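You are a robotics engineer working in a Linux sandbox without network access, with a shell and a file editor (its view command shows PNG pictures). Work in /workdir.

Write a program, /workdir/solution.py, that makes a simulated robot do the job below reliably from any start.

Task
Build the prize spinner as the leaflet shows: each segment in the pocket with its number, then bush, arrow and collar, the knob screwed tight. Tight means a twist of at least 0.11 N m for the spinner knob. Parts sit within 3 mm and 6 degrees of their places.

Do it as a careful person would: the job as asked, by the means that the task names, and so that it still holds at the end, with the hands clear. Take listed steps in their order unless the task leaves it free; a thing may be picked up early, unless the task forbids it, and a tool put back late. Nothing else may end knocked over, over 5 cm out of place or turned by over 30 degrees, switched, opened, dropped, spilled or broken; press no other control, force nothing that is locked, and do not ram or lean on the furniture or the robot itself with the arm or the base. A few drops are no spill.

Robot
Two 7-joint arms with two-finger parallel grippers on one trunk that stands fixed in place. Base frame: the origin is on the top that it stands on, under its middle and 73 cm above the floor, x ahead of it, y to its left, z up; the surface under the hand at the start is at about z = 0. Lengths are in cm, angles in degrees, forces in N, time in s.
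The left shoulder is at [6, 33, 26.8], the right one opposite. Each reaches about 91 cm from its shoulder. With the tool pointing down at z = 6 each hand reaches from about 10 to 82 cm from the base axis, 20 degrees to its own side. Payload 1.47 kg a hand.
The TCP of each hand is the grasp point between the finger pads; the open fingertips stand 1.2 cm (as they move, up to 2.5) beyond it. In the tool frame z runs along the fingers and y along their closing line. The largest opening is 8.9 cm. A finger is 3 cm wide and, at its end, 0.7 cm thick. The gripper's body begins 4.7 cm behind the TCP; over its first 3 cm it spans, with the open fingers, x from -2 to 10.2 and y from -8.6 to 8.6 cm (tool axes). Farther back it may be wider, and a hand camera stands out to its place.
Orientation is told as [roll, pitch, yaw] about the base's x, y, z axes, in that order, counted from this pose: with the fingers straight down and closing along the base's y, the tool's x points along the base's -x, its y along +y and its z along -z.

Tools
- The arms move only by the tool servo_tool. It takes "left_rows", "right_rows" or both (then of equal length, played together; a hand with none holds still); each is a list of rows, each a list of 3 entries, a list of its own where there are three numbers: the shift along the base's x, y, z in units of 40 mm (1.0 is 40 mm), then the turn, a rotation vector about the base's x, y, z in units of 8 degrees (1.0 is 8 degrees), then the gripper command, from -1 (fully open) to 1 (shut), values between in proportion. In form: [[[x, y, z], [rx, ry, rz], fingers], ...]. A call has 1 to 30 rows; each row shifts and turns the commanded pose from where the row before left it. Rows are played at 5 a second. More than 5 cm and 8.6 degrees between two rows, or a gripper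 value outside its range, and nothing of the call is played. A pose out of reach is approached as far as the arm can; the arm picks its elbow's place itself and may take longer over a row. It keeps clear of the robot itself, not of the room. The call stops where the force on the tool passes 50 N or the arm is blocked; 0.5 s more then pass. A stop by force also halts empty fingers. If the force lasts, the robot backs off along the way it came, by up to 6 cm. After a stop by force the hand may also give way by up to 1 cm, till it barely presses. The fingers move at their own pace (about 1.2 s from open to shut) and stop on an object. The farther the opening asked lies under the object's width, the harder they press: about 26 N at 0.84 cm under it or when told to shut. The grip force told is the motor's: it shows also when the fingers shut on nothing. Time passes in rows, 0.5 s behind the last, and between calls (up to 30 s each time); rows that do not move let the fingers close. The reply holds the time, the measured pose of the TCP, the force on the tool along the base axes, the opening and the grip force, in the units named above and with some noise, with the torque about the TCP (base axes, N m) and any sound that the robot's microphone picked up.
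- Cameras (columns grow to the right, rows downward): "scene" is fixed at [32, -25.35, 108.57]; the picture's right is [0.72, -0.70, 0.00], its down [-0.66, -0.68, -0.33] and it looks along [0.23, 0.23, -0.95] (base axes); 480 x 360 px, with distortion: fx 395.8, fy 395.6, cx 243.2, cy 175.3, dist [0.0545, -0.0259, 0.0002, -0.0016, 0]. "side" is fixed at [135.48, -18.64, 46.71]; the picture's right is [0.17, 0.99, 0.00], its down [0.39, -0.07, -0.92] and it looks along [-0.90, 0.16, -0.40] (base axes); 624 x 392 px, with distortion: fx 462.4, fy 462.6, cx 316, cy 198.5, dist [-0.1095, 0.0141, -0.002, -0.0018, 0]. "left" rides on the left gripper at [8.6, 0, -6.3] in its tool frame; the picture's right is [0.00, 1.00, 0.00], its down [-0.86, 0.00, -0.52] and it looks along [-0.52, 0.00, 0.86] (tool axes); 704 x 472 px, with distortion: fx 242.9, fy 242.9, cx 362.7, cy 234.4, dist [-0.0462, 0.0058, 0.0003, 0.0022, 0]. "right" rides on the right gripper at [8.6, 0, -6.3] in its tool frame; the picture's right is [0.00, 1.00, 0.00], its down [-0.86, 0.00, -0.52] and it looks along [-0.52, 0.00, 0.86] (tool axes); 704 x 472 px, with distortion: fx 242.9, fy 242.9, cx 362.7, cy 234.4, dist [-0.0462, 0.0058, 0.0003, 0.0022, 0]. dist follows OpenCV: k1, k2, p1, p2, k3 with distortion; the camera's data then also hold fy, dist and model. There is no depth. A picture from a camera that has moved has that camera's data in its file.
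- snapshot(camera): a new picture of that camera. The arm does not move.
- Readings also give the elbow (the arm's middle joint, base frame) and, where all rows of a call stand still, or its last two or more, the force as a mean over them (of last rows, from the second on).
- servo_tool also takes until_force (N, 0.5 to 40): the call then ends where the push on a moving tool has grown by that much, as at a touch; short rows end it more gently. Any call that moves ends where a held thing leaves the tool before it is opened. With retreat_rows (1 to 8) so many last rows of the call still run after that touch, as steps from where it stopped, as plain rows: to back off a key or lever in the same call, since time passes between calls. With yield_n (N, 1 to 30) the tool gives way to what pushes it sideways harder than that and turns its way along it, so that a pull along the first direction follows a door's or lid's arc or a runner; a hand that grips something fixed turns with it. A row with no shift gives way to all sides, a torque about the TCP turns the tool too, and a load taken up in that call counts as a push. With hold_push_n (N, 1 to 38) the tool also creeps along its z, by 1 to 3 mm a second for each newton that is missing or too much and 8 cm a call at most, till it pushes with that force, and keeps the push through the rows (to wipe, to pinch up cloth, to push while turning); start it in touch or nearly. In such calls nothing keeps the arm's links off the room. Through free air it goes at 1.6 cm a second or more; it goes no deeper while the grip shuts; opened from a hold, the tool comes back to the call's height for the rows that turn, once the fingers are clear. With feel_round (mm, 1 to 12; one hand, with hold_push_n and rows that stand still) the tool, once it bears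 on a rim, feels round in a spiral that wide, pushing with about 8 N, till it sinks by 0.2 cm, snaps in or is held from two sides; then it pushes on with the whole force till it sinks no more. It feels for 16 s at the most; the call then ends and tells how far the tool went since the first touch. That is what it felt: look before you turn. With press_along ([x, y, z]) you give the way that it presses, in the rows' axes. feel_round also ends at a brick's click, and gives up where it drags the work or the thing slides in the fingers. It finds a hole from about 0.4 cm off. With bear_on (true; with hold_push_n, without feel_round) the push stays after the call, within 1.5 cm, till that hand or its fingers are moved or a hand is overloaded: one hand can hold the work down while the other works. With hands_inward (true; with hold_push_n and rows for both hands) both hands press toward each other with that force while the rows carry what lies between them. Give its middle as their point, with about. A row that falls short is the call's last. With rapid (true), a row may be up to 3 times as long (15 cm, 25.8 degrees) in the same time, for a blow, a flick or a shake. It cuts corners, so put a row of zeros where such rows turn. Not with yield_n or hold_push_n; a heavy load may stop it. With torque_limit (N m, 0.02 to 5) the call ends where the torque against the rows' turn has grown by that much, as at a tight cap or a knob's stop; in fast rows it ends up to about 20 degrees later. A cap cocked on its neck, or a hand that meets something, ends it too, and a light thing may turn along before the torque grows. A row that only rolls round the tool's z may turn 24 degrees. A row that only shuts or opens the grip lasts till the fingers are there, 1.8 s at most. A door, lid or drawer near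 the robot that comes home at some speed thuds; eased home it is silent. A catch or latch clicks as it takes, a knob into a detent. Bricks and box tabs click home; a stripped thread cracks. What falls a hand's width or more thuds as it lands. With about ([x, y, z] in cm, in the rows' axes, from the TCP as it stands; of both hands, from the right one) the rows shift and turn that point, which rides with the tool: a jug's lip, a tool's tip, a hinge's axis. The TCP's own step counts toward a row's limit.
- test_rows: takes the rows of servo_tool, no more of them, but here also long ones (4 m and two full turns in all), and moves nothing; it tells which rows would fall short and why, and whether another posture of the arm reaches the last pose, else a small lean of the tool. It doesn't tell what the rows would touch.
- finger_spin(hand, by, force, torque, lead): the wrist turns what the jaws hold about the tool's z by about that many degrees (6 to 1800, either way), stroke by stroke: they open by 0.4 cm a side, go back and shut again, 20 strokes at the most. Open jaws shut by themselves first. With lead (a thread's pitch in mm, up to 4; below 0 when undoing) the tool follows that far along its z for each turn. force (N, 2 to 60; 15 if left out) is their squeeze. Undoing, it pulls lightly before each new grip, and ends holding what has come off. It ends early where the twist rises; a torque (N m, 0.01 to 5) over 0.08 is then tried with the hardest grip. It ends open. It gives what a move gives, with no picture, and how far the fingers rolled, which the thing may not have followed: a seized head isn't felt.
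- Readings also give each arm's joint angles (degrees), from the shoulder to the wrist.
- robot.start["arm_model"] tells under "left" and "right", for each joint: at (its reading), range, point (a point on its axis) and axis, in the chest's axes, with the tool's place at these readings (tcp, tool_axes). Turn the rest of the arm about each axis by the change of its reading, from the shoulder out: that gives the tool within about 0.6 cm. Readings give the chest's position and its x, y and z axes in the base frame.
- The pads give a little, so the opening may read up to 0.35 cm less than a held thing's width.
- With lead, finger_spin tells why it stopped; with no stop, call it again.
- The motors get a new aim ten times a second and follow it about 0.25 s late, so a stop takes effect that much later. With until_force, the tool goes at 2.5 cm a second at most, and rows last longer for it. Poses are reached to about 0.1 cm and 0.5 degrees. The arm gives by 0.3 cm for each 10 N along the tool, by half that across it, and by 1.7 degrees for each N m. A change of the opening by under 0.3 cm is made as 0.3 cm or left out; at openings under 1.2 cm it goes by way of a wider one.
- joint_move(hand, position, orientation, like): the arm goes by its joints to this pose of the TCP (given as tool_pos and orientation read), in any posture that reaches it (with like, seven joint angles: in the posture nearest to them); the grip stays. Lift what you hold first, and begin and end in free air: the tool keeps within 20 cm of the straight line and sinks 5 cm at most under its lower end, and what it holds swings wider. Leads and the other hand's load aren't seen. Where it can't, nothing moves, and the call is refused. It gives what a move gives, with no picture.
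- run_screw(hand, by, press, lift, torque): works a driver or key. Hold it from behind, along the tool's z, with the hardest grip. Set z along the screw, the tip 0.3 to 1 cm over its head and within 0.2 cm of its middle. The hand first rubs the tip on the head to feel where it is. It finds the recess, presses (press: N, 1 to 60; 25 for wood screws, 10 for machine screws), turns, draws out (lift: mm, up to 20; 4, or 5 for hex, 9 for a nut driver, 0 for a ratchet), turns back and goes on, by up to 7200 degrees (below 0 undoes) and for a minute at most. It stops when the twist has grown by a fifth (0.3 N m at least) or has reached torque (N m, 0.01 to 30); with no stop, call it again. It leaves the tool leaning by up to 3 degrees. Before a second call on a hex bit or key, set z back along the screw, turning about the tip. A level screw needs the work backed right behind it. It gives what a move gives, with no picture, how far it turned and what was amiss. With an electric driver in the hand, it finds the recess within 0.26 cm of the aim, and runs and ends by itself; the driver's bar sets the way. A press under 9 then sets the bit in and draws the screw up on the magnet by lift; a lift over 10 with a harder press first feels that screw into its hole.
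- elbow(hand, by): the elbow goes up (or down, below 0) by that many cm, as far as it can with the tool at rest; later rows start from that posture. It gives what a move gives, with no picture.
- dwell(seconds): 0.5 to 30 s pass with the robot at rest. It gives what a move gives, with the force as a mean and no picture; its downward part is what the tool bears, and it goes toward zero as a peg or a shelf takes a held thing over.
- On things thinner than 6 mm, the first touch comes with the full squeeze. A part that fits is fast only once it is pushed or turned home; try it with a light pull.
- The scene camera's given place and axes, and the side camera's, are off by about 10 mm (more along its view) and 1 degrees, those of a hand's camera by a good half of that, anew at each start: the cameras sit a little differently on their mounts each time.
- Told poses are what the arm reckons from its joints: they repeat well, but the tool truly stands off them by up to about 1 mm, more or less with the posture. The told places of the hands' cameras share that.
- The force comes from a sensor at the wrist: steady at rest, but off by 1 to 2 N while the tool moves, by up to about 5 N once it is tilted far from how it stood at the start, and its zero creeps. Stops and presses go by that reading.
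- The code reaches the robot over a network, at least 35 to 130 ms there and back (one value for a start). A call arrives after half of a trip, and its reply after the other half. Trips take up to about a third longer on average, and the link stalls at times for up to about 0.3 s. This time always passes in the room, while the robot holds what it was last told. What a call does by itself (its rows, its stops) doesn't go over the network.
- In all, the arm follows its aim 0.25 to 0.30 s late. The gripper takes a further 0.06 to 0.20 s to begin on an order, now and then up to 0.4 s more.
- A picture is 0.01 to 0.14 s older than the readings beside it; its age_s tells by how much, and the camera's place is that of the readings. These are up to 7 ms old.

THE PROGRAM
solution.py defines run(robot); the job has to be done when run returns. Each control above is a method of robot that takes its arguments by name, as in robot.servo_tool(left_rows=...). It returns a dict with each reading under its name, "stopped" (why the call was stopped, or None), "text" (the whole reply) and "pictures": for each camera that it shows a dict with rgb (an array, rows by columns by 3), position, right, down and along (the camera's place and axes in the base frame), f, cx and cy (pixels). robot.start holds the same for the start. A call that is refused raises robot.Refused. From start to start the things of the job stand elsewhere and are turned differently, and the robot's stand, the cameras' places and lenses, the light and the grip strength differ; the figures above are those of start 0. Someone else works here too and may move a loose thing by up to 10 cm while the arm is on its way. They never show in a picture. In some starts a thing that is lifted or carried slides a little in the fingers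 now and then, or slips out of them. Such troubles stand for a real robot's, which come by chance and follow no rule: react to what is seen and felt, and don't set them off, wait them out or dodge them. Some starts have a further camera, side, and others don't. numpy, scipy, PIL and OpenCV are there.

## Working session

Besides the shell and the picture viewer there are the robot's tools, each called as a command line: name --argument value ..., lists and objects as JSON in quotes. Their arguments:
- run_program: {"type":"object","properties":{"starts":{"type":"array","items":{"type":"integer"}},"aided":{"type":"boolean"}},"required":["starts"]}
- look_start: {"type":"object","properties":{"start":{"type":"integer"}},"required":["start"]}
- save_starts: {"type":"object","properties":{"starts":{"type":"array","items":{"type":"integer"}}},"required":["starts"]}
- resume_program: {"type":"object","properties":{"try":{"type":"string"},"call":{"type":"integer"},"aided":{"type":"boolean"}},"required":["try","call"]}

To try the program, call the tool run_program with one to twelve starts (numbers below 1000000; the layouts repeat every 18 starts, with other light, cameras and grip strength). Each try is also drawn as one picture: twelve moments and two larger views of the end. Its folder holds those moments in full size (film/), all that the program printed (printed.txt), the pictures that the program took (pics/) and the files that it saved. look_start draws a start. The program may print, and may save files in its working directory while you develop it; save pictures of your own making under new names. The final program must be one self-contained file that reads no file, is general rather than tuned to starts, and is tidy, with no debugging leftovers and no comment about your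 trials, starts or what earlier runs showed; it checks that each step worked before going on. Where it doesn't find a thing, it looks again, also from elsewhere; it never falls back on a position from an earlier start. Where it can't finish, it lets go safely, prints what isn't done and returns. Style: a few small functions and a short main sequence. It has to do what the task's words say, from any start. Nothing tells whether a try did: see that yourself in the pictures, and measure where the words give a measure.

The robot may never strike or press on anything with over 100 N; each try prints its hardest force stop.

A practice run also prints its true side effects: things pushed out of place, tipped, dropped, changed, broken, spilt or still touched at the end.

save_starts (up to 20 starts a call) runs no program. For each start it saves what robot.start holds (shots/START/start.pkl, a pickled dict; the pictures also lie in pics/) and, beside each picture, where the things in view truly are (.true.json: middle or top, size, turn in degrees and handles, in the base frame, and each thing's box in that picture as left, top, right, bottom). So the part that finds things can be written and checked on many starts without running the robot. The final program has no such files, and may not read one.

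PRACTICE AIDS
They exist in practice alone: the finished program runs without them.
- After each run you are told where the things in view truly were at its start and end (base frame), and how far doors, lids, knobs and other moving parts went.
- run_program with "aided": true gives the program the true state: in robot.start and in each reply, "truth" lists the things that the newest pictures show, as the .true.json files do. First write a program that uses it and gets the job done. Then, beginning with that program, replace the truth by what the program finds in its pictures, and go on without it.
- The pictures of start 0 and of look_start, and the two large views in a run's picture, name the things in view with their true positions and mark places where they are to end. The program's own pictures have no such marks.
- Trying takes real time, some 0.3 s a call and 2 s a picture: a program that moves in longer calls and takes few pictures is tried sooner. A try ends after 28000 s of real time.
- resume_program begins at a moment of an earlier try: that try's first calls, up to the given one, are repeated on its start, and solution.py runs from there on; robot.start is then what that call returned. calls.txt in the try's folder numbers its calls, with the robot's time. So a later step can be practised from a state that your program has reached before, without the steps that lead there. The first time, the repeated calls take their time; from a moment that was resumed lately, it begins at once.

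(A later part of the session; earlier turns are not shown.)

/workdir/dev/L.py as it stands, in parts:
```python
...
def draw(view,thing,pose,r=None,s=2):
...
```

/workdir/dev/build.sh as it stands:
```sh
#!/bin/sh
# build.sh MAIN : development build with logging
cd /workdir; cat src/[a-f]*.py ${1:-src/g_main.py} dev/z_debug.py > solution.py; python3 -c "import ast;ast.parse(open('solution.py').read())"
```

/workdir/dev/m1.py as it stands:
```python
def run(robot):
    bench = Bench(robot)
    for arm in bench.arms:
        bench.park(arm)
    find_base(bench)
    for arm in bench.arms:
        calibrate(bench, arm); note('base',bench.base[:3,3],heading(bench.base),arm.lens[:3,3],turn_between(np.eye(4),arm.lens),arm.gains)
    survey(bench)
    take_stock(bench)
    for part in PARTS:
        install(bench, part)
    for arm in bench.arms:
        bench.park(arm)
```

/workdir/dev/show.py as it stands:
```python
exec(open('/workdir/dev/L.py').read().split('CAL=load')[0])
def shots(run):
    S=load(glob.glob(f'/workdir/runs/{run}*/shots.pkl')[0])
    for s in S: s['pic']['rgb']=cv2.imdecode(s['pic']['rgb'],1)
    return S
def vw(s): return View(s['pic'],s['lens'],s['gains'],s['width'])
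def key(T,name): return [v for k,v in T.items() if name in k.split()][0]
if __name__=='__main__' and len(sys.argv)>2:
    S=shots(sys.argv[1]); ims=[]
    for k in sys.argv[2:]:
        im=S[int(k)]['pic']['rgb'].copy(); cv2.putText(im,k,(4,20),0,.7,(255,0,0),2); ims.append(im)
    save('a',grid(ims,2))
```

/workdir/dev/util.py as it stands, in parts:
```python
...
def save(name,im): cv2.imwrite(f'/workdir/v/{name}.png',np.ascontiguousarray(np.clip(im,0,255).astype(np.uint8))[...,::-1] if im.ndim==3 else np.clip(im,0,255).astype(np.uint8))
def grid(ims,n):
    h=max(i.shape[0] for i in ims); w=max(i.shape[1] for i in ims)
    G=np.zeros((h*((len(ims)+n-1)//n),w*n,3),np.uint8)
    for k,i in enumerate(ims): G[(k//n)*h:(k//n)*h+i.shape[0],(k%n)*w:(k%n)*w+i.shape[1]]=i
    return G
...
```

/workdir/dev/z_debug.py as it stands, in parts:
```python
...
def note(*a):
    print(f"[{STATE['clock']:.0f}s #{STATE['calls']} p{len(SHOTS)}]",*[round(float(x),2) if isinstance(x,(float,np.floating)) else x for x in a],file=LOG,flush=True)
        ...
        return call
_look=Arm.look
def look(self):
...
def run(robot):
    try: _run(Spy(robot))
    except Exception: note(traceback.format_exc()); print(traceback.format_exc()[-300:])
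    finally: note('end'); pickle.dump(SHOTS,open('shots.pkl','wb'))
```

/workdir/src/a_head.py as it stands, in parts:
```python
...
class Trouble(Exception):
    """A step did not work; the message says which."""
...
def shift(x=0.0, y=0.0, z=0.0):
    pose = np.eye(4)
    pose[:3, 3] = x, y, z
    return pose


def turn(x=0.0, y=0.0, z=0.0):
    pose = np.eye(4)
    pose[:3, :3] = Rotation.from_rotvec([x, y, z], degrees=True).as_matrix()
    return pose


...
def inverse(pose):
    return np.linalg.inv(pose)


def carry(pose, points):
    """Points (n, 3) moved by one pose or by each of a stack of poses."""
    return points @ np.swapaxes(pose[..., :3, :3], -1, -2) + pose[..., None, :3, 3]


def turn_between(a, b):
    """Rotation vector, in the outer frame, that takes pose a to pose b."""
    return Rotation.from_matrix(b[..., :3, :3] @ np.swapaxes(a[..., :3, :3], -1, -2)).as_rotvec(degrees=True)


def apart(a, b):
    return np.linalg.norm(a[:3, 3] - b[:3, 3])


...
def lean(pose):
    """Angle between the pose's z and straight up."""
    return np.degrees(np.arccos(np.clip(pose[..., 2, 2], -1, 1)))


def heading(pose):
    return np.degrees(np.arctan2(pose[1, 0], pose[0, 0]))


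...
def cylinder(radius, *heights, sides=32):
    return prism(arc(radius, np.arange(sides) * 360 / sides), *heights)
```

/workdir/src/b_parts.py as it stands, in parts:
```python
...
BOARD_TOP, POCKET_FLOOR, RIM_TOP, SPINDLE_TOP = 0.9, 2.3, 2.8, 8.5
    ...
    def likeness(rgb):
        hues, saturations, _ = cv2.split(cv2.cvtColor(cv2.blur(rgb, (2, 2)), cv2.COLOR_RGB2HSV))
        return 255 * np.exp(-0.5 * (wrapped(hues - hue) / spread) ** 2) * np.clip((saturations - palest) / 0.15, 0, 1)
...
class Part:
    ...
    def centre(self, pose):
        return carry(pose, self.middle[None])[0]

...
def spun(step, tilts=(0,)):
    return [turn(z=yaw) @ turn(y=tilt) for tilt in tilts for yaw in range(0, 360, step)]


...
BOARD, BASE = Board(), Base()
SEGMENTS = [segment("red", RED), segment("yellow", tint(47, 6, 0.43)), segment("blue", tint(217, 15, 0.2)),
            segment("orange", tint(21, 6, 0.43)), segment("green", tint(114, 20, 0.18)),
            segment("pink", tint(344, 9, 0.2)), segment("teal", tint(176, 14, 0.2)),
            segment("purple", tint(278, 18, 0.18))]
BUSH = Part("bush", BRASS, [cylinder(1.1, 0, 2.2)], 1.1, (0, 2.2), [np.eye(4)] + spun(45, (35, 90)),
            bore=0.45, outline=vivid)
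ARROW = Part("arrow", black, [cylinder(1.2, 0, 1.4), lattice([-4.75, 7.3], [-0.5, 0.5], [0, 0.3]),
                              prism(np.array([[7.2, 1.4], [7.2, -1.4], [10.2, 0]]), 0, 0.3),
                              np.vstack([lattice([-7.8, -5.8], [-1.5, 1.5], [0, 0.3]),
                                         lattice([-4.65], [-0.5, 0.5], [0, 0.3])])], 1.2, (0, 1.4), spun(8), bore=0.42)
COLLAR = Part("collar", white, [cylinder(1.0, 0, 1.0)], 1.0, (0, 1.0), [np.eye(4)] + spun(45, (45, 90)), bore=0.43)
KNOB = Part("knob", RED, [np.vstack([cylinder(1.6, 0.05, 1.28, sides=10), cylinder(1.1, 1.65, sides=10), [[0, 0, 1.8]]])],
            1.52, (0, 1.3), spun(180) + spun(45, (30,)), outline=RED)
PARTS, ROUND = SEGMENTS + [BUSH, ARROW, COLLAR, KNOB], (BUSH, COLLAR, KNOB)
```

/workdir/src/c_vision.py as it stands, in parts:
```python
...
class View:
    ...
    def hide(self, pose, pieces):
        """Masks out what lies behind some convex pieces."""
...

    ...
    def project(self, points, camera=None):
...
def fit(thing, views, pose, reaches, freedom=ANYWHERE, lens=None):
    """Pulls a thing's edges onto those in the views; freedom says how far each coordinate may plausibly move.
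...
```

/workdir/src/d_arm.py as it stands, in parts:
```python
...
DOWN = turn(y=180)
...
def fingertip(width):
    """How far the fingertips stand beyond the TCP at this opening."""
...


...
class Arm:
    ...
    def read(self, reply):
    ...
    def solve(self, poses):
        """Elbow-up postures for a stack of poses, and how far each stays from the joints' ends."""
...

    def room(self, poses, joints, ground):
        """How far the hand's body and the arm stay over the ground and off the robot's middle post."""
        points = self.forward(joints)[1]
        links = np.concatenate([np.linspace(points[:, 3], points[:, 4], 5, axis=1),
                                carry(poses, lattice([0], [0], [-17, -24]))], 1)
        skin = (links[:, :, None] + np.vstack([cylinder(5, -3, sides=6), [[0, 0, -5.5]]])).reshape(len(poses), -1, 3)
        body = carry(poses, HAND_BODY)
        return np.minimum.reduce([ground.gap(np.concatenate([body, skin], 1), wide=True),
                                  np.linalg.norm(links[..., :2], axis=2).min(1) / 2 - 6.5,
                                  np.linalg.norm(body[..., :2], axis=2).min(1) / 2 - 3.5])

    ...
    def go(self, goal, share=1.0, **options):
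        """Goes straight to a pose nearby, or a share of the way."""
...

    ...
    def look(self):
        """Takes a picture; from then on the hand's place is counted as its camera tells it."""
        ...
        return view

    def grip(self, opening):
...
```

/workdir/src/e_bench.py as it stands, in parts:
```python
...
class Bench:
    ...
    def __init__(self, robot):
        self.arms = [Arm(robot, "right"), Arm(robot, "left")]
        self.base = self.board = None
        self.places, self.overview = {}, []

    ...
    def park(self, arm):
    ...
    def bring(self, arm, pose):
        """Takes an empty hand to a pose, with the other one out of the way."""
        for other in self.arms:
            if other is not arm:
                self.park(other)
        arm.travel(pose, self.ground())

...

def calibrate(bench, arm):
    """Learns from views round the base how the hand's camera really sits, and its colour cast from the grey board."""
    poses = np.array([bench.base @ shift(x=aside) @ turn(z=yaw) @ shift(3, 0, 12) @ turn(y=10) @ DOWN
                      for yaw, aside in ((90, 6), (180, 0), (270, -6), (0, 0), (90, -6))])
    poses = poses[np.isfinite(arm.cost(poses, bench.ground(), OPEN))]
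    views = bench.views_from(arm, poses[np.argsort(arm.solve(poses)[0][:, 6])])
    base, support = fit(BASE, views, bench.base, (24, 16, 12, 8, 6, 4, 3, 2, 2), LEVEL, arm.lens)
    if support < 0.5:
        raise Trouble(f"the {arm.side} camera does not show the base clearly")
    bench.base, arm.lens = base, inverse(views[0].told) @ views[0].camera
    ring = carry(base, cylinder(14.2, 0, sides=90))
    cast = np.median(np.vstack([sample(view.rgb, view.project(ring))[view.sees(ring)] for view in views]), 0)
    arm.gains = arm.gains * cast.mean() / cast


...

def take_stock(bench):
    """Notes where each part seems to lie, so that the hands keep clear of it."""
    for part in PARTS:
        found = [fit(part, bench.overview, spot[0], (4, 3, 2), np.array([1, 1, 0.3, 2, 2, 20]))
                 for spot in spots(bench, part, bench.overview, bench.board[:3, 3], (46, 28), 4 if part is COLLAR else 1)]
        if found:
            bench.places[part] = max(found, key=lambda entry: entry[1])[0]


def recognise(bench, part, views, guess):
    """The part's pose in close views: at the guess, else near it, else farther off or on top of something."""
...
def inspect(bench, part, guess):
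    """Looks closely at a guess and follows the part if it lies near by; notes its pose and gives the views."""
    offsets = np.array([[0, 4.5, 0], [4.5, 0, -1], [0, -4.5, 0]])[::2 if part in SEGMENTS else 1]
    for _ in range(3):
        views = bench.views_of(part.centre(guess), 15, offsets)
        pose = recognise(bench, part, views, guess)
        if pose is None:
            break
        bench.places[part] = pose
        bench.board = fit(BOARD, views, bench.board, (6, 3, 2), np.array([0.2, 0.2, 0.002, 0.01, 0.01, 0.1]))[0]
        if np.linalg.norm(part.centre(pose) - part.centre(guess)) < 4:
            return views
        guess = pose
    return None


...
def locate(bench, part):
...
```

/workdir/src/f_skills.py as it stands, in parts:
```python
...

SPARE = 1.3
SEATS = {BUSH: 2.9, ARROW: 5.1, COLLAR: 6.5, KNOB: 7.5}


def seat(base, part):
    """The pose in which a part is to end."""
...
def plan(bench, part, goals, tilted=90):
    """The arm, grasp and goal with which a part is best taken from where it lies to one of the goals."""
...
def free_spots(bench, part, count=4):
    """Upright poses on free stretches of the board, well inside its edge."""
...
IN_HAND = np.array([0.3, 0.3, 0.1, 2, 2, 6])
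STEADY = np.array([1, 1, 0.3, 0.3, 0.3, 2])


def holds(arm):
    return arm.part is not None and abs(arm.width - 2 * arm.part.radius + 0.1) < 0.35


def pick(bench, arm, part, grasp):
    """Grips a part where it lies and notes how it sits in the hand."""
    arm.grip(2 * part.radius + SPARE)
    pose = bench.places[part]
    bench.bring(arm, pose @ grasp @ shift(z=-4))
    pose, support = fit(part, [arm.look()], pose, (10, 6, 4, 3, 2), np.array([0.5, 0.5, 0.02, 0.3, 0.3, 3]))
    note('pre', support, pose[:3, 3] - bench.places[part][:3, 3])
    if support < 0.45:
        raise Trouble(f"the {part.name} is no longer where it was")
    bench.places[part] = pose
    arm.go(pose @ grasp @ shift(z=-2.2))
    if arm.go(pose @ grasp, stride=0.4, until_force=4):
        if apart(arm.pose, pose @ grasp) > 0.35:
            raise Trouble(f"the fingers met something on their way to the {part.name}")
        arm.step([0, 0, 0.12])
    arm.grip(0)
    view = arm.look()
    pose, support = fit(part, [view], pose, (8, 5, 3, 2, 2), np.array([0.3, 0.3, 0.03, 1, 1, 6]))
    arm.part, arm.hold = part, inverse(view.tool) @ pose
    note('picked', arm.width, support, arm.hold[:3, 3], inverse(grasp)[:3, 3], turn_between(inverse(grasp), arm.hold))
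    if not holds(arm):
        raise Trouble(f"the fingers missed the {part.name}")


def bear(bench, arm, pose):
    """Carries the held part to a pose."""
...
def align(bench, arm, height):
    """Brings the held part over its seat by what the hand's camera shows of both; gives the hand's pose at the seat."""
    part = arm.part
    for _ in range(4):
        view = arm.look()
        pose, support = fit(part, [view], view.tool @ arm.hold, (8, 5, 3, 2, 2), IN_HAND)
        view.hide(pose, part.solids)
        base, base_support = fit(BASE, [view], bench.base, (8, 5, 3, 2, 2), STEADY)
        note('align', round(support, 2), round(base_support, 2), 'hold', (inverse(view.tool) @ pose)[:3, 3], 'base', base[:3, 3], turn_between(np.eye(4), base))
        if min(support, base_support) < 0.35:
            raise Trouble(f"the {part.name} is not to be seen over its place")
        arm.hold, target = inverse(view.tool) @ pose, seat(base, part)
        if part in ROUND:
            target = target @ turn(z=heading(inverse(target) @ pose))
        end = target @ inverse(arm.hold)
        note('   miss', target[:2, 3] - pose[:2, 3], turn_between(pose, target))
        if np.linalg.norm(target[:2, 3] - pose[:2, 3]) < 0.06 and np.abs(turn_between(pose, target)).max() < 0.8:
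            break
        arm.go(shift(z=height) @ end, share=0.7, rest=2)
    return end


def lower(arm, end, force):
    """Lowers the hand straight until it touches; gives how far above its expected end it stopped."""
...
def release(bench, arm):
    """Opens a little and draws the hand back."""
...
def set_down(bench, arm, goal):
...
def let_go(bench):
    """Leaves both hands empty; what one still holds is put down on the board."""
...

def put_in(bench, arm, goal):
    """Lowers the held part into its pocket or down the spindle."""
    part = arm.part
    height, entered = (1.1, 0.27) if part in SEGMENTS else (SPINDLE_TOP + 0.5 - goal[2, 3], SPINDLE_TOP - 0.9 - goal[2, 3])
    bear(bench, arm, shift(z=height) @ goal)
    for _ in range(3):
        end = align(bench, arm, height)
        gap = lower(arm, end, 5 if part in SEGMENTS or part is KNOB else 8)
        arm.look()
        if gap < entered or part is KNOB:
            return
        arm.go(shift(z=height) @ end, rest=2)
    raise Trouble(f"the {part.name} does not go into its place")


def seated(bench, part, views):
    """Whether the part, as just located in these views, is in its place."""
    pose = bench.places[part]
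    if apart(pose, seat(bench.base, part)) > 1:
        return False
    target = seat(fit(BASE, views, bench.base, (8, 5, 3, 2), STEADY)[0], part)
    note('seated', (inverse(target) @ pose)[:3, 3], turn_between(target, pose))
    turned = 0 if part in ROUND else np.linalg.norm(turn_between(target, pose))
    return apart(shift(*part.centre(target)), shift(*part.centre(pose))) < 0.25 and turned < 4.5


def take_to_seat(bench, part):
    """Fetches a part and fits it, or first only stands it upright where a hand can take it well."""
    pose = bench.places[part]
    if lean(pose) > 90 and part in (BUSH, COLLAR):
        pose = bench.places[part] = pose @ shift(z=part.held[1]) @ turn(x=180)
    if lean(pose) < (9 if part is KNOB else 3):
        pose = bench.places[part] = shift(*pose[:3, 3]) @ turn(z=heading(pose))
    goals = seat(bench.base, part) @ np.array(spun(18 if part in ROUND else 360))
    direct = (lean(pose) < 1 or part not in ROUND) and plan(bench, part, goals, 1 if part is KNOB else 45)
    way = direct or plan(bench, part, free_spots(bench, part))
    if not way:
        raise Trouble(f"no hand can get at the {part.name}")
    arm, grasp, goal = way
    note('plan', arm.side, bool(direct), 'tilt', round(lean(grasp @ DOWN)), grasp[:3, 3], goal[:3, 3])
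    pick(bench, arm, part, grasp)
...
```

View /workdir/v/a.png

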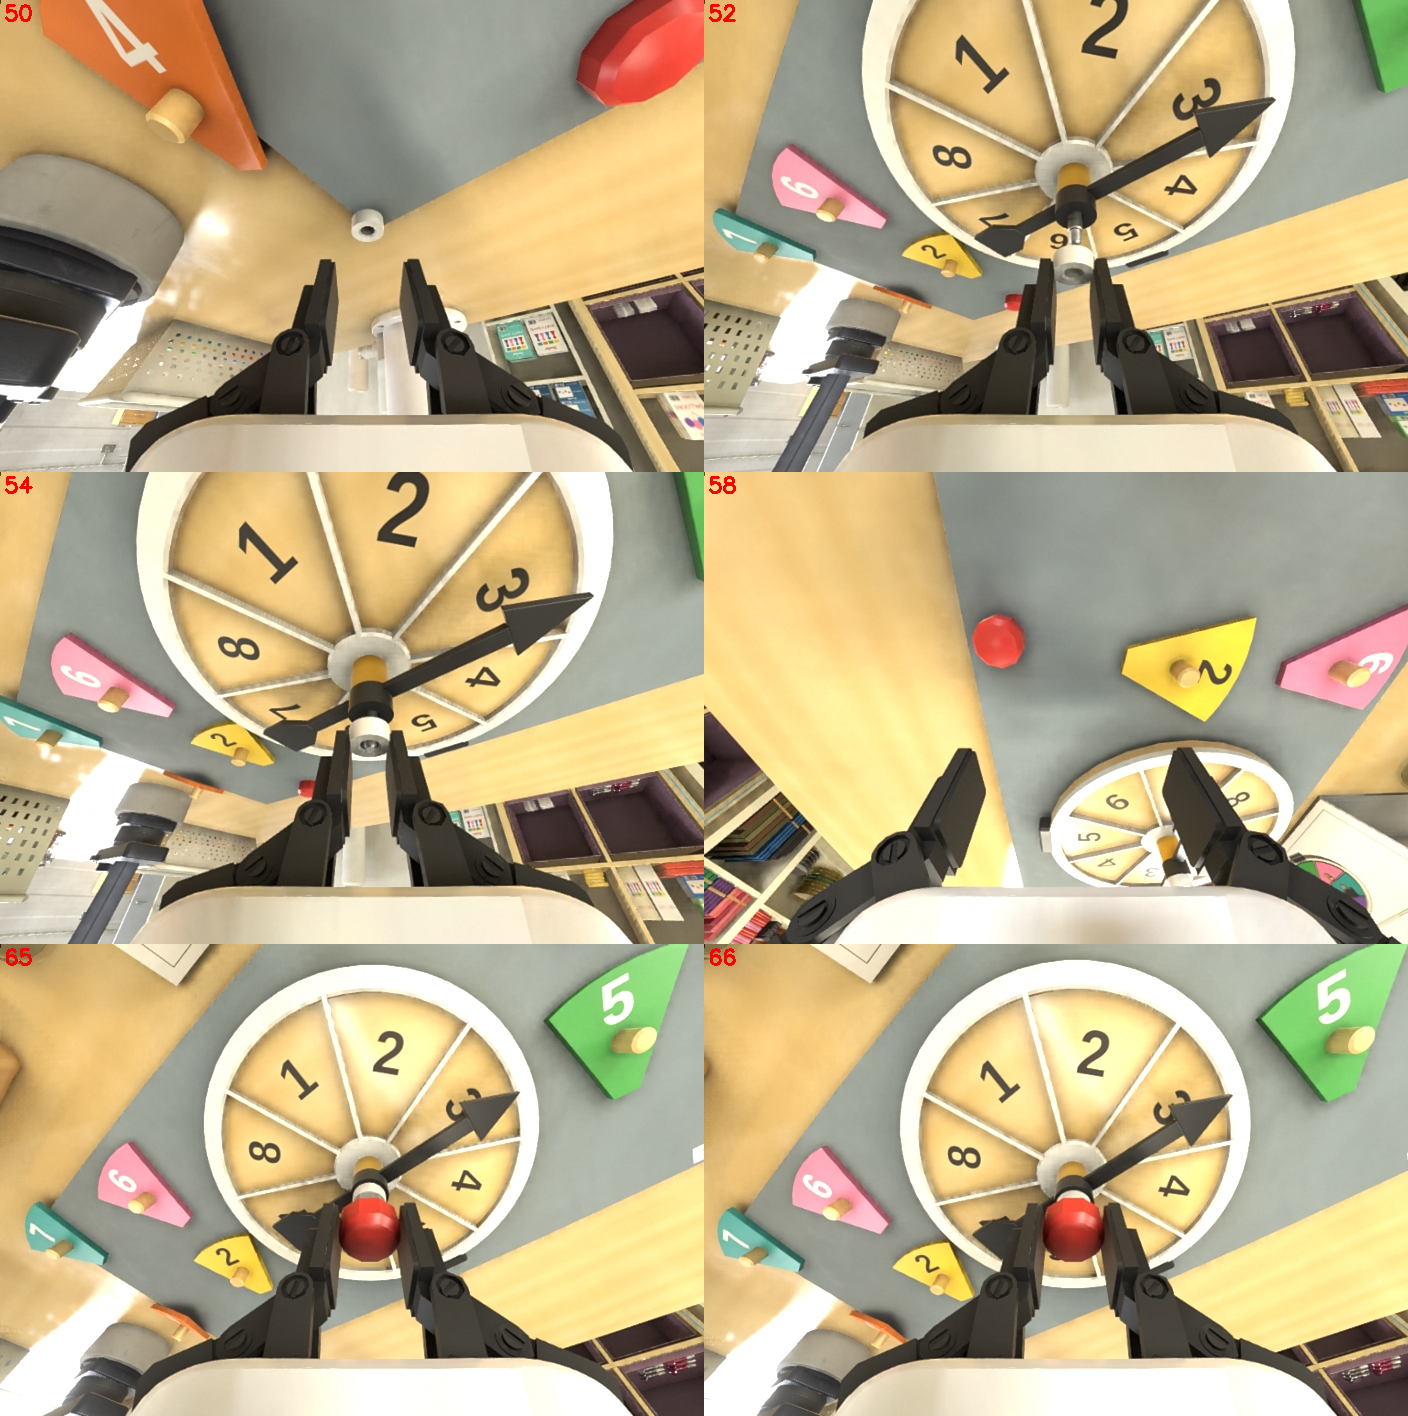

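```bash
cd /workdir
python3 - <<'E'
s=open('/workdir/src/f_skills.py').read()
a=s.index('def put_in(')
s=s[:a]+'''def put_in(bench, arm, goal):
    """Lowers the held part into its pocket, down the spindle or, the knob, onto the thread."""
    part = arm.part
    height = 1.1 if part in SEGMENTS else SPINDLE_TOP + 0.5 - goal[2, 3]
    entered, force = (0.27, 5) if part in SEGMENTS else (0.85, 4) if part is KNOB else (height - 1.2, 8)
    if part is KNOB:
        goal = goal @ arm.unwinding(goal @ inverse(arm.hold))
    bear(bench, arm, shift(z=height) @ goal)
    for _ in range(3):
        end = align(bench, arm, height)
        gap = lower(arm, end, force)
        arm.look()
        if gap < entered:
            return
        arm.go(shift(z=height) @ end, rest=2)
    raise Trouble(f"the {part.name} does not go into its place")


def seated(bench, part, views):
    """Whether the part, as just located in these views, is in its place."""
    pose = bench.places[part]
    if apart(pose, seat(bench.base, part)) > 1:
        return False
    target = seat(measure_base(bench, views), part)
    note('seated', (inverse(target) @ pose)[:3, 3], turn_between(target, pose))
    turned = 0 if part in ROUND else np.linalg.norm(turn_between(target, pose))
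    return np.linalg.norm(part.centre(target) - part.centre(pose)) < 0.25 and turned < 4.5


def take_to_seat(bench, part):
    """Fetches a part and fits it, or first only stands it upright where a hand can take it well."""
    pose = bench.places[part]
    if lean(pose) > 90 and part in (BUSH, COLLAR):
        pose = bench.places[part] = pose @ shift(z=part.held[1]) @ turn(x=180)
    if lean(pose) < (10 if part is KNOB else 3.5):
        pose = bench.places[part] = shift(*pose[:3, 3]) @ turn(z=heading(pose))
    goals = seat(bench.base, part) @ np.array(spun(18 if part in ROUND else 360))
    upright = lean(pose) < 1 or part not in ROUND
    direct = upright and plan(bench, part, goals, 1 if part in ROUND else 45)
    way = direct or plan(bench, part, free_spots(bench, part))
    if not way:
        raise Trouble(f"no hand can get at the {part.name}")
    arm, grasp, goal = way
    note('plan', part.name, arm.side, bool(direct), 'tilt', round(lean(grasp @ DOWN)), grasp[:3, 3], goal[:3, 3])
    pick(bench, arm, part, grasp)
    if not direct:
        return set_down(bench, arm, goal)
    put_in(bench, arm, goal)
    if part is KNOB:
        screw(arm, 360)
    release(bench, arm)


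def screw(arm, angle):
    """Turns the knob by an angle at most; says whether the twist rose to the tight one."""
    reply = arm.read(arm.robot.finger_spin(hand=arm.side, by=angle, force=15, torque=TIGHT, lead=PITCH * np.sign(angle)))
    arm.part, arm.opening = None, arm.width
    note('screw', reply['text'][reply['text'].index('fingers rolled'):].replace('\\n', '; '), arm.pose[:3, 3], arm.joints, STATE['truth'].get('spinner knob'))
    return "twist" in (reply["stopped"] or "")


def tighten(bench):
    """Takes the knob on the spindle squarely from above and screws it down; says whether it ended tight."""
    arm, knob = bench.active, bench.places[KNOB]
    hand = shift(*bench.base[:2, 3], knob[2, 3] + 0.3 + fingertip(2 * KNOB.radius)) @ turn(z=heading(knob)) @ DOWN
    hand = hand @ inverse(arm.unwinding(hand))
    arm.grip(2 * KNOB.radius + SPARE)
    bench.bring(arm, shift(z=2.5) @ hand)
    hand[:2, 3] = carry(measure_base(bench, [arm.look()]), np.array([[0, 0, SPINDLE_TOP - BOARD_TOP]]))[0, :2]
    arm.go(shift(z=2.5) @ hand, share=0.7, rest=2)
    if arm.go(hand, stride=0.4, until_force=4, rest=2):
        raise Trouble("the fingers met something on their way to the knob")
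    tight = screw(arm, 1200) or screw(arm, 1200)
    release(bench, arm)
    return tight


def install(bench, part):
    tight = part is not KNOB
    for _ in range(9):
        try:
            if seated(bench, part, locate(bench, part)) and tight:
                return
            offset = (inverse(seat(bench.base, part)) @ bench.places[part])[:3, 3]
            if part is KNOB and np.linalg.norm(offset[:2]) < 0.5 and abs(offset[2]) < 0.8:
                tight = tighten(bench)
            else:
                take_to_seat(bench, part)
        except Trouble as trouble:
            print(f"{trouble}; trying again")
            note('TROUBLE', trouble)
            let_go(bench)
    raise Trouble(f"the {part.name} is not in its place")


'''
s=s.replace("SPARE = 1.3\n","SPARE = 1.3\nTIGHT, PITCH = 0.15, 1.0\n")
s=s.replace("STEADY = np.array([1, 1, 0.3, 0.3, 0.3, 2])\n","")
s=s.replace('''        base, base_support = fit(BASE, [view], bench.base, (8, 5, 3, 2, 2), STEADY)
        note('align', round(support, 2), round(base_support, 2), 'hold', (inverse(view.tool) @ pose)[:3, 3], 'base', base[:3, 3], turn_between(np.eye(4), base))
        if min(support, base_support) < 0.35:
            raise Trouble(f"the {part.name} is not to be seen over its place")
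        arm.hold, target = inverse(view.tool) @ pose, seat(base, part)
''','''        note('align', support, 'hold change', (inverse(view.tool) @ pose)[:3, 3] - arm.hold[:3, 3], turn_between(arm.hold, inverse(view.tool) @ pose))
        if support < 0.35:
            raise Trouble(f"the {part.name} is not to be seen over its place")
        arm.hold, target = inverse(view.tool) @ pose, seat(measure_base(bench, [view]), part)
''')
s=s.replace("view.tool @ arm.hold, (8, 5, 3, 2, 2), IN_HAND)","view.tool @ arm.hold, (8, 5, 3, 2, 2), IN_HAND * firm(part))")
s=s.replace("np.array([0.3, 0.3, 0.03, 1, 1, 6]))","np.array([0.3, 0.3, 0.03, 1, 1, 6]) * firm(part))")
s=s.replace('''def holds(arm):''','''def firm(part):
    return np.array([1, 1, 1, 0.1, 0.1, 1]) if part in ROUND else 1


def holds(arm):''')
open('/workdir/src/f_skills.py','w').write(s)

s=open('/workdir/src/d_arm.py').read()
s=s.replace('''    def room(''','''    def unwinding(self, pose):
        """The turn about the vertical that brings the wrist of a hand pointing down to the middle of its range."""
        return turn(z=-self.sign * self.solve(pose[None])[0][0, 6])

    def room(''')
open('/workdir/src/d_arm.py','w').write(s)

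s=open('/workdir/src/e_bench.py').read()
s=s.replace('''        self.base = self.board = None
''','''        self.active = self.arms[0]
        self.base = self.board = None
''')
s=s.replace('''        for other in self.arms:
            if other is not arm:
                self.park(other)
''','''        if arm is not self.active:
            self.park(self.active)
            self.active = arm
''')
s=s.replace('''def calibrate(''','''def measure_base(bench, views):
    """The base's pose as these views show it; it stands loose on the board."""
    pose, support = fit(BASE, views, bench.base, (14, 8, 5, 3, 2, 2), np.array([1, 1, 0.3, 0.3, 0.3, 2]))
    note('   base', support, pose[:3, 3], turn_between(np.eye(4), pose))
    if support < 0.35:
        raise Trouble("the base is not where it was")
    bench.base = shift(*pose[:2, 3], BOARD_TOP) @ turn(z=heading(pose))
    return pose


def calibrate(''')
s=s.replace("(46, 28), 4 if part is COLLAR else 1)]","(46, 28), 1 if part in SEGMENTS else 4)]")
s=s.replace('''        pose = recognise(bench, part, views, guess)
''','''        if np.linalg.norm(guess[:2, 3] - bench.base[:2, 3]) < 0.6 and part is not KNOB:
            for view in views:
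                view.hide(bench.base, [cylinder(0.35, guess[2, 3] + part.held[1] - BOARD_TOP, SPINDLE_TOP - BOARD_TOP)])
        pose = recognise(bench, part, views, guess)
''')
open('/workdir/src/e_bench.py','w').write(s)
E
python3 - <<'E'
s=open('/workdir/dev/m1.py').read()
s=s.replace("    take_stock(bench)\n","""    take_stock(bench)
    for p in PARTS:
        t=[v for k,v in STATE['truth'].items() if p.name.split()[0] in k.split() and 'spinner' in k]
        if t and (p not in bench.places or np.linalg.norm(p.centre(bench.places[p])-t[0]['centre'])>1.8): note('STOCK wrong',p.name,t[0]['centre'],bench.places.get(p,np.eye(4))[:3,3])
""")
open('/workdir/dev/m1.py','w').write(s)
E
dev/build.sh dev/m1.py
cat > dev/sum.sh <<'E'
#!/bin/sh
# sum.sh RUN : the notable lines of each log
for d in /workdir/runs/$1_start*; do echo "== $(basename $d) $(tail -1 $d/log.txt)"; grep -h "TROUBLE\|STOP\|SOUND\|MISSED\|STOCK\|Error\|Trouble:\|plan.*False\|screw" $d/log.txt | grep -v "STOP finger" | cut -c1-${2:-170} | head -${3:-14}; done
E
chmod +x dev/sum.sh
```

```text
(no output)
```

run_program --starts '[0,1,11,15]' --aided true

```text
start 0: the program ran to its end; ended at 445 s after 368 calls; force stops 0; side effects: none; picture: runs/012_start0/film.png
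truly, at the start (base frame, cm): red spinner segment middle [66.5, 13.5, 2.0], turned 6.0 degrees; yellow spinner segment middle [29.5, 2.0, 2.0], turned -8.0 degrees; blue spinner segment middle [77.0, 13.5, 2.0], turned 4.0 degrees; orange spinner segment middle [19.0, 2.0, 2.0], turned 7.0 degrees; green spinner segment middle [66.5, 2.0, 2.0], turned -5.0 degrees; pink spinner segment middle [29.5, 13.5, 2.0], turned 8.0 degrees; teal spinner segment middle [17.3, 13.4, 2.0], turned -158.0 degrees; purple spinner segment middle [79.8, 1.7, 2.0], turned 88.0 degrees; spinner bush middle [12.4, -7.1, 1.0], turned -85.0 degrees; spinner arrow middle [75.2, -14.1, 1.4], turned -32.0 degrees; spinner collar middle [25.0, -12.6, 1.4], turned -112.0 degrees; spinner knob middle [19.3, -8.7, 1.8], turned 101.0 degrees; favour jar lid middle [40.0, 31.5, 8.1], turned 180.0 degrees; favour jar middle [40.0, 31.5, 4.3], turned -180.0 degrees; kraft party bag middle [24.0, 31.5, 5.9]; prize spinner base middle [48.0, 3.8, 4.7], turned 0.0 degrees
truly, at the end (base frame, cm): red spinner segment middle [48.0, 11.1, 3.4], turned 0.0 degrees; yellow spinner segment middle [52.8, 9.1, 3.4], turned -46.0 degrees; blue spinner segment middle [54.8, 4.2, 3.4], turned -90.0 degrees; orange spinner segment middle [52.7, -0.5, 3.4], turned -135.0 degrees; green spinner segment middle [48.0, -2.4, 3.4], turned 180.0 degrees; pink spinner segment middle [43.3, -0.5, 3.4], turned 135.0 degrees; teal spinner segment middle [41.1, 4.3, 3.4], turned 90.0 degrees; purple spinner segment middle [43.3, 9.1, 3.4], turned 45.0 degrees; spinner bush middle [12.4, -7.1, 1.0], turned -85.0 degrees; spinner arrow middle [75.2, -14.1, 1.4], turned -32.0 degrees; spinner collar middle [25.0, -12.6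, 1.4], turned -112.0 degrees; spinner knob middle [19.3, -8.7, 1.8], turned 101.0 degrees; favour jar lid middle [40.0, 31.5, 8.1], turned 180.0 degrees; spinner kit board middle [48.0, 3.3, 0.5], turned 0.0 degrees; prize spinner base middle [48.0, 3.8, 4.7], turned 0.0 degrees; kraft party bag middle [24.0, 31.5, 5.9]
no hand can get at the bush; trying again
no hand can get at the bush; trying again
no hand can get at the bush; trying again
no hand can get at the bush; trying again
no hand can get at the bush; trying again
no hand can get at the bush; trying again
no hand can get at the bush; trying again
no hand can get at the bush; trying again
no hand can get at the bush; trying again
in run
    try: _run(Spy(robot))
         ~~~~^^^^^^^^^^^^
  File "solution.py", line 1102, in run
    install(bench, part)
    ~~~~~~~^^^^^^^^^^^^^
  File "solution.py", line 1086, in install
    raise Trouble(f"the {part.name} is not in its place")
<run_path>.Trouble: the bush is not in its place

start 1: the program ran to its end; ended at 681 s after 585 calls; force stops 0; side effects: none; picture: runs/012_start1/film.png
truly, at the start (base frame, cm): red spinner segment middle [66.5, 13.5, 2.0], turned 6.0 degrees; yellow spinner segment middle [29.5, 2.0, 2.0], turned -8.0 degrees; blue spinner segment middle [77.0, 13.5, 2.0], turned 4.0 degrees; orange spinner segment middle [19.0, 2.0, 2.0], turned 7.0 degrees; green spinner segment middle [66.5, 2.0, 2.0], turned -5.0 degrees; pink spinner segment middle [29.5, 13.5, 2.0], turned 8.0 degrees; teal spinner segment middle [15.9, 19.4, 2.0], turned -69.0 degrees; purple spinner segment middle [81.7, 1.5, 2.0], turned 77.0 degrees; spinner bush middle [23.7, -15.3, 1.0], turned -172.0 degrees; spinner arrow middle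 [70.7, -7.2, 1.6], turned 0.0 degrees; spinner collar middle [17.4, 10.2, 1.4], turned 92.0 degrees; spinner knob middle [13.4, -8.4, 1.6], turned 25.0 degrees; favour jar lid middle [40.0, 31.5, 8.1], turned 180.0 degrees; favour jar middle [40.0, 31.5, 4.3], turned -180.0 degrees; leaflet middle [66.0, 31.1, 13.3], turned 0.0 degrees; kraft party bag middle [24.0, 31.5, 5.9]
truly, at the end (base frame, cm): red spinner segment middle [48.0, 11.1, 3.4], turned -1.0 degrees; yellow spinner segment middle [52.8, 9.1, 3.4], turned -45.0 degrees; blue spinner segment middle [54.7, 4.3, 3.4], turned -90.0 degrees; orange spinner segment middle [52.8, -0.5, 3.4], turned -135.0 degrees; green spinner segment middle [48.0, -2.4, 3.4], turned 180.0 degrees; pink spinner segment middle [43.3, -0.5, 3.4], turned 135.0 degrees; teal spinner segment middle [41.6, 3.8, 3.9], turned 87.0 degrees; purple spinner segment middle [81.7, 1.5, 2.0], turned 77.0 degrees; spinner bush middle [23.7, -15.3, 1.0], turned -172.0 degrees; spinner arrow middle [70.7, -7.2, 1.6], turned 0.0 degrees; spinner collar middle [17.4, 10.2, 1.4], turned 92.0 degrees; spinner knob middle [13.4, -8.4, 1.6], turned 25.0 degrees; prize spinner base middle [48.0, 3.8, 4.7], turned 0.0 degrees; spinner kit board middle [48.0, 3.3, 0.5], turned 0.0 degrees; favour jar lid middle [40.0, 31.5, 8.1], turned 180.0 degrees; favour jar middle [40.0, 31.5, 4.3], turned -180.0 degrees
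the green segment is no longer where it was; trying again
the teal segment does not go into its place; trying again
the teal segment does not go into its place; trying again
   try: _run(Spy(robot))
         ~~~~^^^^^^^^^^^^
  File "solution.py", line 1102, in run
    install(bench, part)
    ~~~~~~~^^^^^^^^^^^^^
  File "solution.py", line 1086, in install
    raise Trouble(f"the {part.name} is not in its place")
<run_path>.Trouble: the teal segment is not in its place

start 11: the program ran to its end; ended at 1041 s after 716 calls; force stops 0; side effects: none; picture: runs/012_start11/film.png
truly, at the start (base frame, cm): red spinner segment middle [66.5, 13.6, 2.0], turned 6.0 degrees; yellow spinner segment middle [29.5, 2.0, 2.0], turned -8.0 degrees; blue spinner segment middle [77.8, 10.2, 2.0], turned -101.0 degrees; orange spinner segment middle [16.9, 1.3, 2.0], turned -4.0 degrees; green spinner segment middle [66.5, 2.1, 2.0], turned -5.0 degrees; pink spinner segment middle [29.5, 13.5, 2.0], turned 8.0 degrees; teal spinner segment middle [19.0, 13.5, 2.0], turned -6.0 degrees; purple spinner segment middle [83.5, -1.3, 1.8], turned 86.0 degrees; spinner bush middle [25.2, -5.6, 2.0], turned -177.0 degrees; spinner arrow middle [69.1, -14.6, 1.4], turned -122.0 degrees; spinner collar middle [19.7, -13.3, 1.1], turned -7.0 degrees; spinner knob middle [24.4, -11.4, 1.8], turned 125.0 degrees; favour jar lid middle [40.0, 31.5, 8.1], turned -180.0 degrees; favour jar middle [40.0, 31.5, 4.3], turned -180.0 degrees; kraft party bag middle [24.0, 31.5, 5.9]; prize spinner base middle [48.0, 3.8, 4.7], turned 0.0 degrees
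truly, at the end (base frame, cm): red spinner segment middle [47.4, 10.8, 3.4], turned 0.0 degrees; yellow spinner segment middle [52.2, 8.8, 3.4], turned -45.0 degrees; blue spinner segment middle [54.2, 4.0, 3.4], turned -90.0 degrees; orange spinner segment middle [52.2, -0.8, 3.4], turned -135.0 degrees; green spinner segment middle [47.4, -2.8, 3.4], turned -180.0 degrees; pink spinner segment middle [42.7, -0.7, 3.4], turned 135.0 degrees; teal spinner segment middle [40.7, 4.0, 3.4], turned 90.0 degrees; purple spinner segment middle [42.7, 8.8, 3.4], turned 45.0 degrees; spinner bush middle [47.4, 4.0, 4.0], turned 176.0 degrees; spinner arrow middle [48.6, 4.0, 5.8], turned 1.0 degrees; spinner collar middle [47.4, 4.0, 7.0], turned -17.0 degrees; spinner knob middle [47.5, 4.0, 8.5], turned 117.0 degrees; favour jar lid middle [40.0, 31.5, 8.1], turned -180.0 degrees; kraft party bag middle [24.0, 31.5, 5.9]; favour jar middle [40.0, 31.5, 4.3], turned -180.0 degrees
the purple segment does not go into its place; trying again

start 15: the program ran to its end; ended at 642 s after 509 calls; force stops 0; side effects: none; picture: runs/012_start15/film.png
truly, at the start (base frame, cm): red spinner segment middle [66.5, 13.6, 2.0], turned 6.0 degrees; yellow spinner segment middle [18.5, 5.8, 2.0], turned 167.0 degrees; blue spinner segment middle [77.0, 13.6, 2.0], turned 4.0 degrees; orange spinner segment middle [13.7, -6.4, 2.0], turned -86.0 degrees; green spinner segment middle [66.5, 2.1, 2.0], turned -5.0 degrees; pink spinner segment middle [29.5, 13.5, 2.0], turned 8.0 degrees; teal spinner segment middle [14.4, 18.1, 2.0], turned -82.0 degrees; purple spinner segment middle [79.7, 2.2, 2.0], turned 81.0 degrees; spinner bush middle [26.1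, 5.2, 2.0], turned 89.0 degrees; spinner arrow middle [70.7, -7.2, 1.6], turned 0.0 degrees; spinner collar middle [25.8, -14.0, 0.9], turned -174.0 degrees; spinner knob middle [21.2, -10.3, 1.8], turned -1.0 degrees; favour jar lid middle [40.0, 31.5, 8.1], turned -180.0 degrees; favour jar middle [40.0, 31.5, 4.3], turned -180.0 degrees; leaflet middle [66.0, 31.1, 13.3], turned 0.0 degrees; kraft party bag middle [24.0, 31.5, 5.9]
truly, at the end (base frame, cm): red spinner segment middle [48.0, 11.2, 3.4], turned -1.0 degrees; yellow spinner segment middle [52.8, 9.0, 3.4], turned -45.0 degrees; blue spinner segment middle [54.8, 4.3, 3.4], turned -90.0 degrees; orange spinner segment middle [52.8, -0.5, 3.4], turned -135.0 degrees; green spinner segment middle [48.0, -2.4, 3.4], turned 180.0 degrees; pink spinner segment middle [43.2, -0.5, 3.4], turned 135.0 degrees; teal spinner segment middle [41.1, 4.3, 3.4], turned 90.0 degrees; purple spinner segment middle [43.2, 9.1, 3.4], turned 45.0 degrees; spinner bush middle [48.1, 4.3, 4.0], turned 102.0 degrees; spinner arrow middle [49.3, 4.3, 5.8], turned 0.0 degrees; spinner collar middle [25.8, -14.0, 0.9], turned -174.0 degrees; spinner knob middle [21.2, -10.3, 1.8], turned -1.0 degrees; spinner kit board middle [48.0, 3.3, 0.5], turned 0.0 degrees; prize spinner base middle [48.0, 3.8, 4.7], turned 0.0 degrees; favour jar lid middle [40.0, 31.5, 8.1], turned -180.0 degrees; kraft party bag middle [24.0, 31.5, 5.9]
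no hand can look there; trying again
no hand can get at the collar; trying again
no hand can get at the collar; trying again
no hand can get at the collar; trying again
no hand can get at the collar; trying again
no hand can get at the collar; trying again
no hand can get at the collar; trying again
no hand can get at the collar; trying again
no hand can get at the collar; trying again
 run
    try: _run(Spy(robot))
         ~~~~^^^^^^^^^^^^
  File "solution.py", line 1102, in run
    install(bench, part)
    ~~~~~~~^^^^^^^^^^^^^
  File "solution.py", line 1086, in install
    raise Trouble(f"the {part.name} is not in its place")
<run_path>.Trouble: the collar is not in its place
```

```bash
cd /workdir; dev/sum.sh 012
```

```text
== 012_start0 [444s #368 p119] end
[76s #52 p15] STOCK wrong teal segment [17.3, 13.4, 2.0] [19.13 11.91  0.74]
[394s #320 p95] TROUBLE no hand can get at the bush
[400s #326 p98] TROUBLE no hand can get at the bush
[407s #332 p101] TROUBLE no hand can get at the bush
[413s #338 p104] TROUBLE no hand can get at the bush
[419s #344 p107] TROUBLE no hand can get at the bush
[426s #350 p110] TROUBLE no hand can get at the bush
[432s #356 p113] TROUBLE no hand can get at the bush
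[438s #362 p116] TROUBLE no hand can get at the bush
[444s #368 p119] TROUBLE no hand can get at the bush
<run_path>.Trouble: the bush is not in its place
== 012_start1 [680s #585 p193] end
[243s #189 p59] TROUBLE the green segment is no longer where it was
[377s #293 p90] TROUBLE the teal segment does not go into its place
[524s #433 p139] TROUBLE the teal segment does not go into its place
<run_path>.Trouble: the teal segment is not in its place
== 012_start11 [1041s #716 p232] end
[81s #52 p15] STOCK wrong teal segment [19.0, 13.5, 2.0] [19.22 11.3   1.1 ]
[522s #422 p139] plan purple segment left False tilt 50 [ 0.97 -0.71  3.59] [68.81  0.52  0.9 ]
[586s #476 p157] TROUBLE the purple segment does not go into its place
[738s #591 p194] plan collar left False tilt 45 [-0.42  0.58  2.91] [25.11 -1.57  0.88]
[876s #686 p225] screw fingers rolled: 360.0; strokes: 3 [47.43  4.02 10.71] [ 64.6  25.9 -25.4 106.3  13.5  50.3 171.4] {'name': 'spinner knob', 'centre': [47.5, 4.0, 9.
[966s #703 p229] screw fingers rolled: 1060.0; strokes: 7 [47.42  4.02 10.41] [   2.7   19.3   34.4  117.8  -15.6   47.4 -148.6] {'name': 'spinner knob', 'centre': [47.5,
[1025s #704 p229] screw fingers rolled: 700.0; strokes: 6; stopped: the twist at the wrist rose to the torque asked for [47.43  4.07 10.17] [   5.8   18.2   30.7  119.1  
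== 012_start15 [642s #509 p167] end
[81s #51 p15] STOCK wrong teal segment [14.4, 18.1, 2.0] [0. 0. 0.]
[81s #51 p15] STOCK wrong collar [25.8, -14.0, 0.9] [ 71.54 -11.13   0.64]
[539s #424 p130] TROUBLE no hand can look there
[594s #467 p146] TROUBLE no hand can get at the collar
[601s #473 p149] TROUBLE no hand can get at the collar
[608s #479 p152] TROUBLE no hand can get at the collar
[615s #485 p155] TROUBLE no hand can get at the collar
[621s #491 p158] TROUBLE no hand can get at the collar
[628s #497 p161] TROUBLE no hand can get at the collar
[635s #503 p164] TROUBLE no hand can get at the collar
[642s #509 p167] TROUBLE no hand can get at the collar
<run_path>.Trouble: the collar is not in its place
```

```bash
cd /workdir; sed -i 's/^_look=Arm.look/print=note\n_look=Arm.look/' dev/z_debug.py; sed -i 's/; print(traceback.format_exc()\[-300:\])//' dev/z_debug.py; awk '/recognise teal/{f=1} f' runs/012_start1/log.txt | grep -v "   base" | head -42 | cut -c1-130
```

```text
[344s #262 p79] recognise teal segment 0.92 [15.77 19.16  0.83] 11.87
[344s #262 p79] plan teal segment left True tilt 40 [ 0.23 -0.71  3.68] [41.37  4.22  2.3 ]
[353s #268 p80] pre 0.73 [-0.24 -0.04 -0.01]
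[357s #272 p81] picked 1.34 0.56 [1.64 0.05 3.36] [1.8 0.  3.3] [ 0.01 -0.61  1.31]
[362s #276 p82] align 0.79 hold change [-0.02 -0.11  0.03] [-0.66 -0.18 -1.23]
[362s #276 p82]    miss [-0.08  0.23] [ 0.21 -0.01 -1.46]
[364s #278 p83] align 0.81 hold change [-0.   -0.01  0.  ] [-0.11 -0.07 -0.04]
[364s #278 p83]    miss [0.05 0.03] [ 0.17  0.09 -0.37]
[366s #279 p83] lower 0.43 [ 0.6 -0.7  1.2] True
[367s #282 p85] align 0.81 hold change [ 0.01 -0.   -0.  ] [-1.27  1.52 -0.17]
[367s #282 p85]    miss [ 0.02 -0.08] [-1.77  0.27 -0.99]
[369s #284 p86] align 0.78 hold change [ 0.    0.01 -0.  ] [ 0.07  0.06 -0.  ]
[369s #284 p86]    miss [ 0.02 -0.02] [-0.47  0.03 -0.09]
[371s #285 p86] lower 0.47 [ 0.4 -0.8  2. ] True
[372s #288 p88] align 0.81 hold change [-0.   -0.03  0.01] [-0.35  0.32 -0.22]
[372s #288 p88]    miss [0.04 0.01] [-0.81  0.09 -0.46]
[374s #290 p89] align 0.81 hold change [-0.01  0.01  0.  ] [0.2  0.07 0.09]
[374s #290 p89]    miss [-0.03 -0.01] [-0.17 -0.14 -0.33]
[376s #291 p89] lower 0.5 [ 0.5 -0.7  2. ] True
[377s #293 p90] TROUBLE the teal segment does not go into its place
[384s #297 p90] lower -0.05 [-0.7  1.   1.7] True
[394s #305 p92] recognise teal segment 0.96 [27.18  5.87  0.89] 0.28
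[394s #305 p92] plan teal segment left True tilt 0 [-0.   -0.    3.33] [41.3   4.41  2.3 ]
[400s #309 p93] pre 0.84 [ 0.03  0.07 -0.01]
[405s #313 p94] picked 1.41 0.97 [0.04 0.01 3.35] [-0.    0.    3.33] [-0.07  0.01  0.88]
[412s #317 p95] align 0.8 hold change [-0.26  0.09  0.08] [-0.49  0.86 -0.46]
[412s #317 p95]    miss [0.22 0.01] [-0.22  1.1  -0.13]
[413s #319 p96] align 0.83 hold change [-0.05  0.    0.08] [ 0.56 -0.55  0.29]
[413s #319 p96]    miss [0.16 0.04] [-0.28 -0.55  0.19]
[414s #321 p97] align 0.81 hold change [-0.03  0.    0.04] [ 0.5  -0.22  0.32]
[414s #321 p97]    miss [0.1  0.02] [-0.21 -0.72  0.51]
[416s #323 p98] align 0.81 hold change [-0.03  0.    0.04] [ 0.24 -0.27  0.24]
[416s #323 p98]    miss [-0.05  0.05] [-0.07 -0.31  0.23]
[419s #325 p98] lower 0.24 [-0.1  0.   0.6] True
[430s #334 p101] recognise teal segment 0.74 [41.65  4.64  2.68] 5.56
[430s #334 p101] seated [-0.26 -0.41  0.37] [ 4.86 -2.79  0.54]
[430s #334 p101] plan teal segment left True tilt 0 [-0.    0.    3.33] [41.4   4.23  2.3 ]
[434s #337 p102] pre 0.67 [-0.13  0.16 -0.01]
[438s #341 p103] picked 1.41 0.82 [-0.15 -0.05  3.42] [-0.   -0.    3.33] [-0.22  1.15 -0.08]
[442s #345 p104] align 0.82 hold change [-0.06 -0.02  0.08] [-0.17 -0.69 -0.26]
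[442s #345 p104]    miss [ 0.08 -0.09] [-0.13 -0.64  0.01]
[443s #347 p105] align 0.82 hold change [-0.04 -0.    0.06] [-0.54 -0.4  -0.4 ]
```

```bash
cd /workdir; cat > dev/t13.py <<'E'
exec(open('/workdir/dev/show.py').read().split("if __name__")[0])
run,name=sys.argv[1:3]; S=shots(run); P=[p for p in PARTS if p.name.startswith(name)][0]; ims=[]
for k in sys.argv[3:]:
    s=S[int(k)]; v=vw(s); t=key(s['truth'],name)
    p0=shift(*t['centre'])@turn(z=t['yaw']+(90 if P in SEGMENTS else 0))@shift(*-P.middle)@shift(*([-.2,0,-.8] if P in SEGMENTS else [-1.2,0,0] if P is ARROW else [0,0,0]))
    p,sup=fit(P,[v],p0,(8,5,3,2,2),np.array([.3,.3,.1,2,2,6])); print(k,t['centre'],t['yaw'],t['tilt'],sup,p[:3,3]-p0[:3,3],turn_between(p0,p))
    a=draw(v,P,p,r=110,s=3); ims.append(a)
    c=v.project(p[:3,3]+p[:3,2]).astype(int); L=np.pad(v.likeness(P.colour),110)[c[1]:c[1]+220,c[0]:c[0]+220]; ims.append(np.dstack([up(L,3)]*3).clip(0,255))
save('a',grid(ims,2))
E
python3 dev/t13.py 012_start1/ teal 82 97 2>&1 | tail -3 || true; sed -i "s#runs/{run}\*/shots#runs/{run}/shots#" dev/show.py; python3 dev/t13.py 012_start1 teal 82 97
```

```text
                              ~~~~~^^^^^
  File "<string>", line 3, in shots
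IndexError: list index out of range
82 [41.1, 4.7, 4.6] 91.0 1 0.8051423860567214 [-0.06 -0.27 -0.04] [-0.08 -0.15 -0.83]
97 [41.5, 4.6, 4.7] 90.0 1 0.7920795151003669 [-0.16 -0.37 -0.1 ] [-0.64 -1.35  0.69]
```

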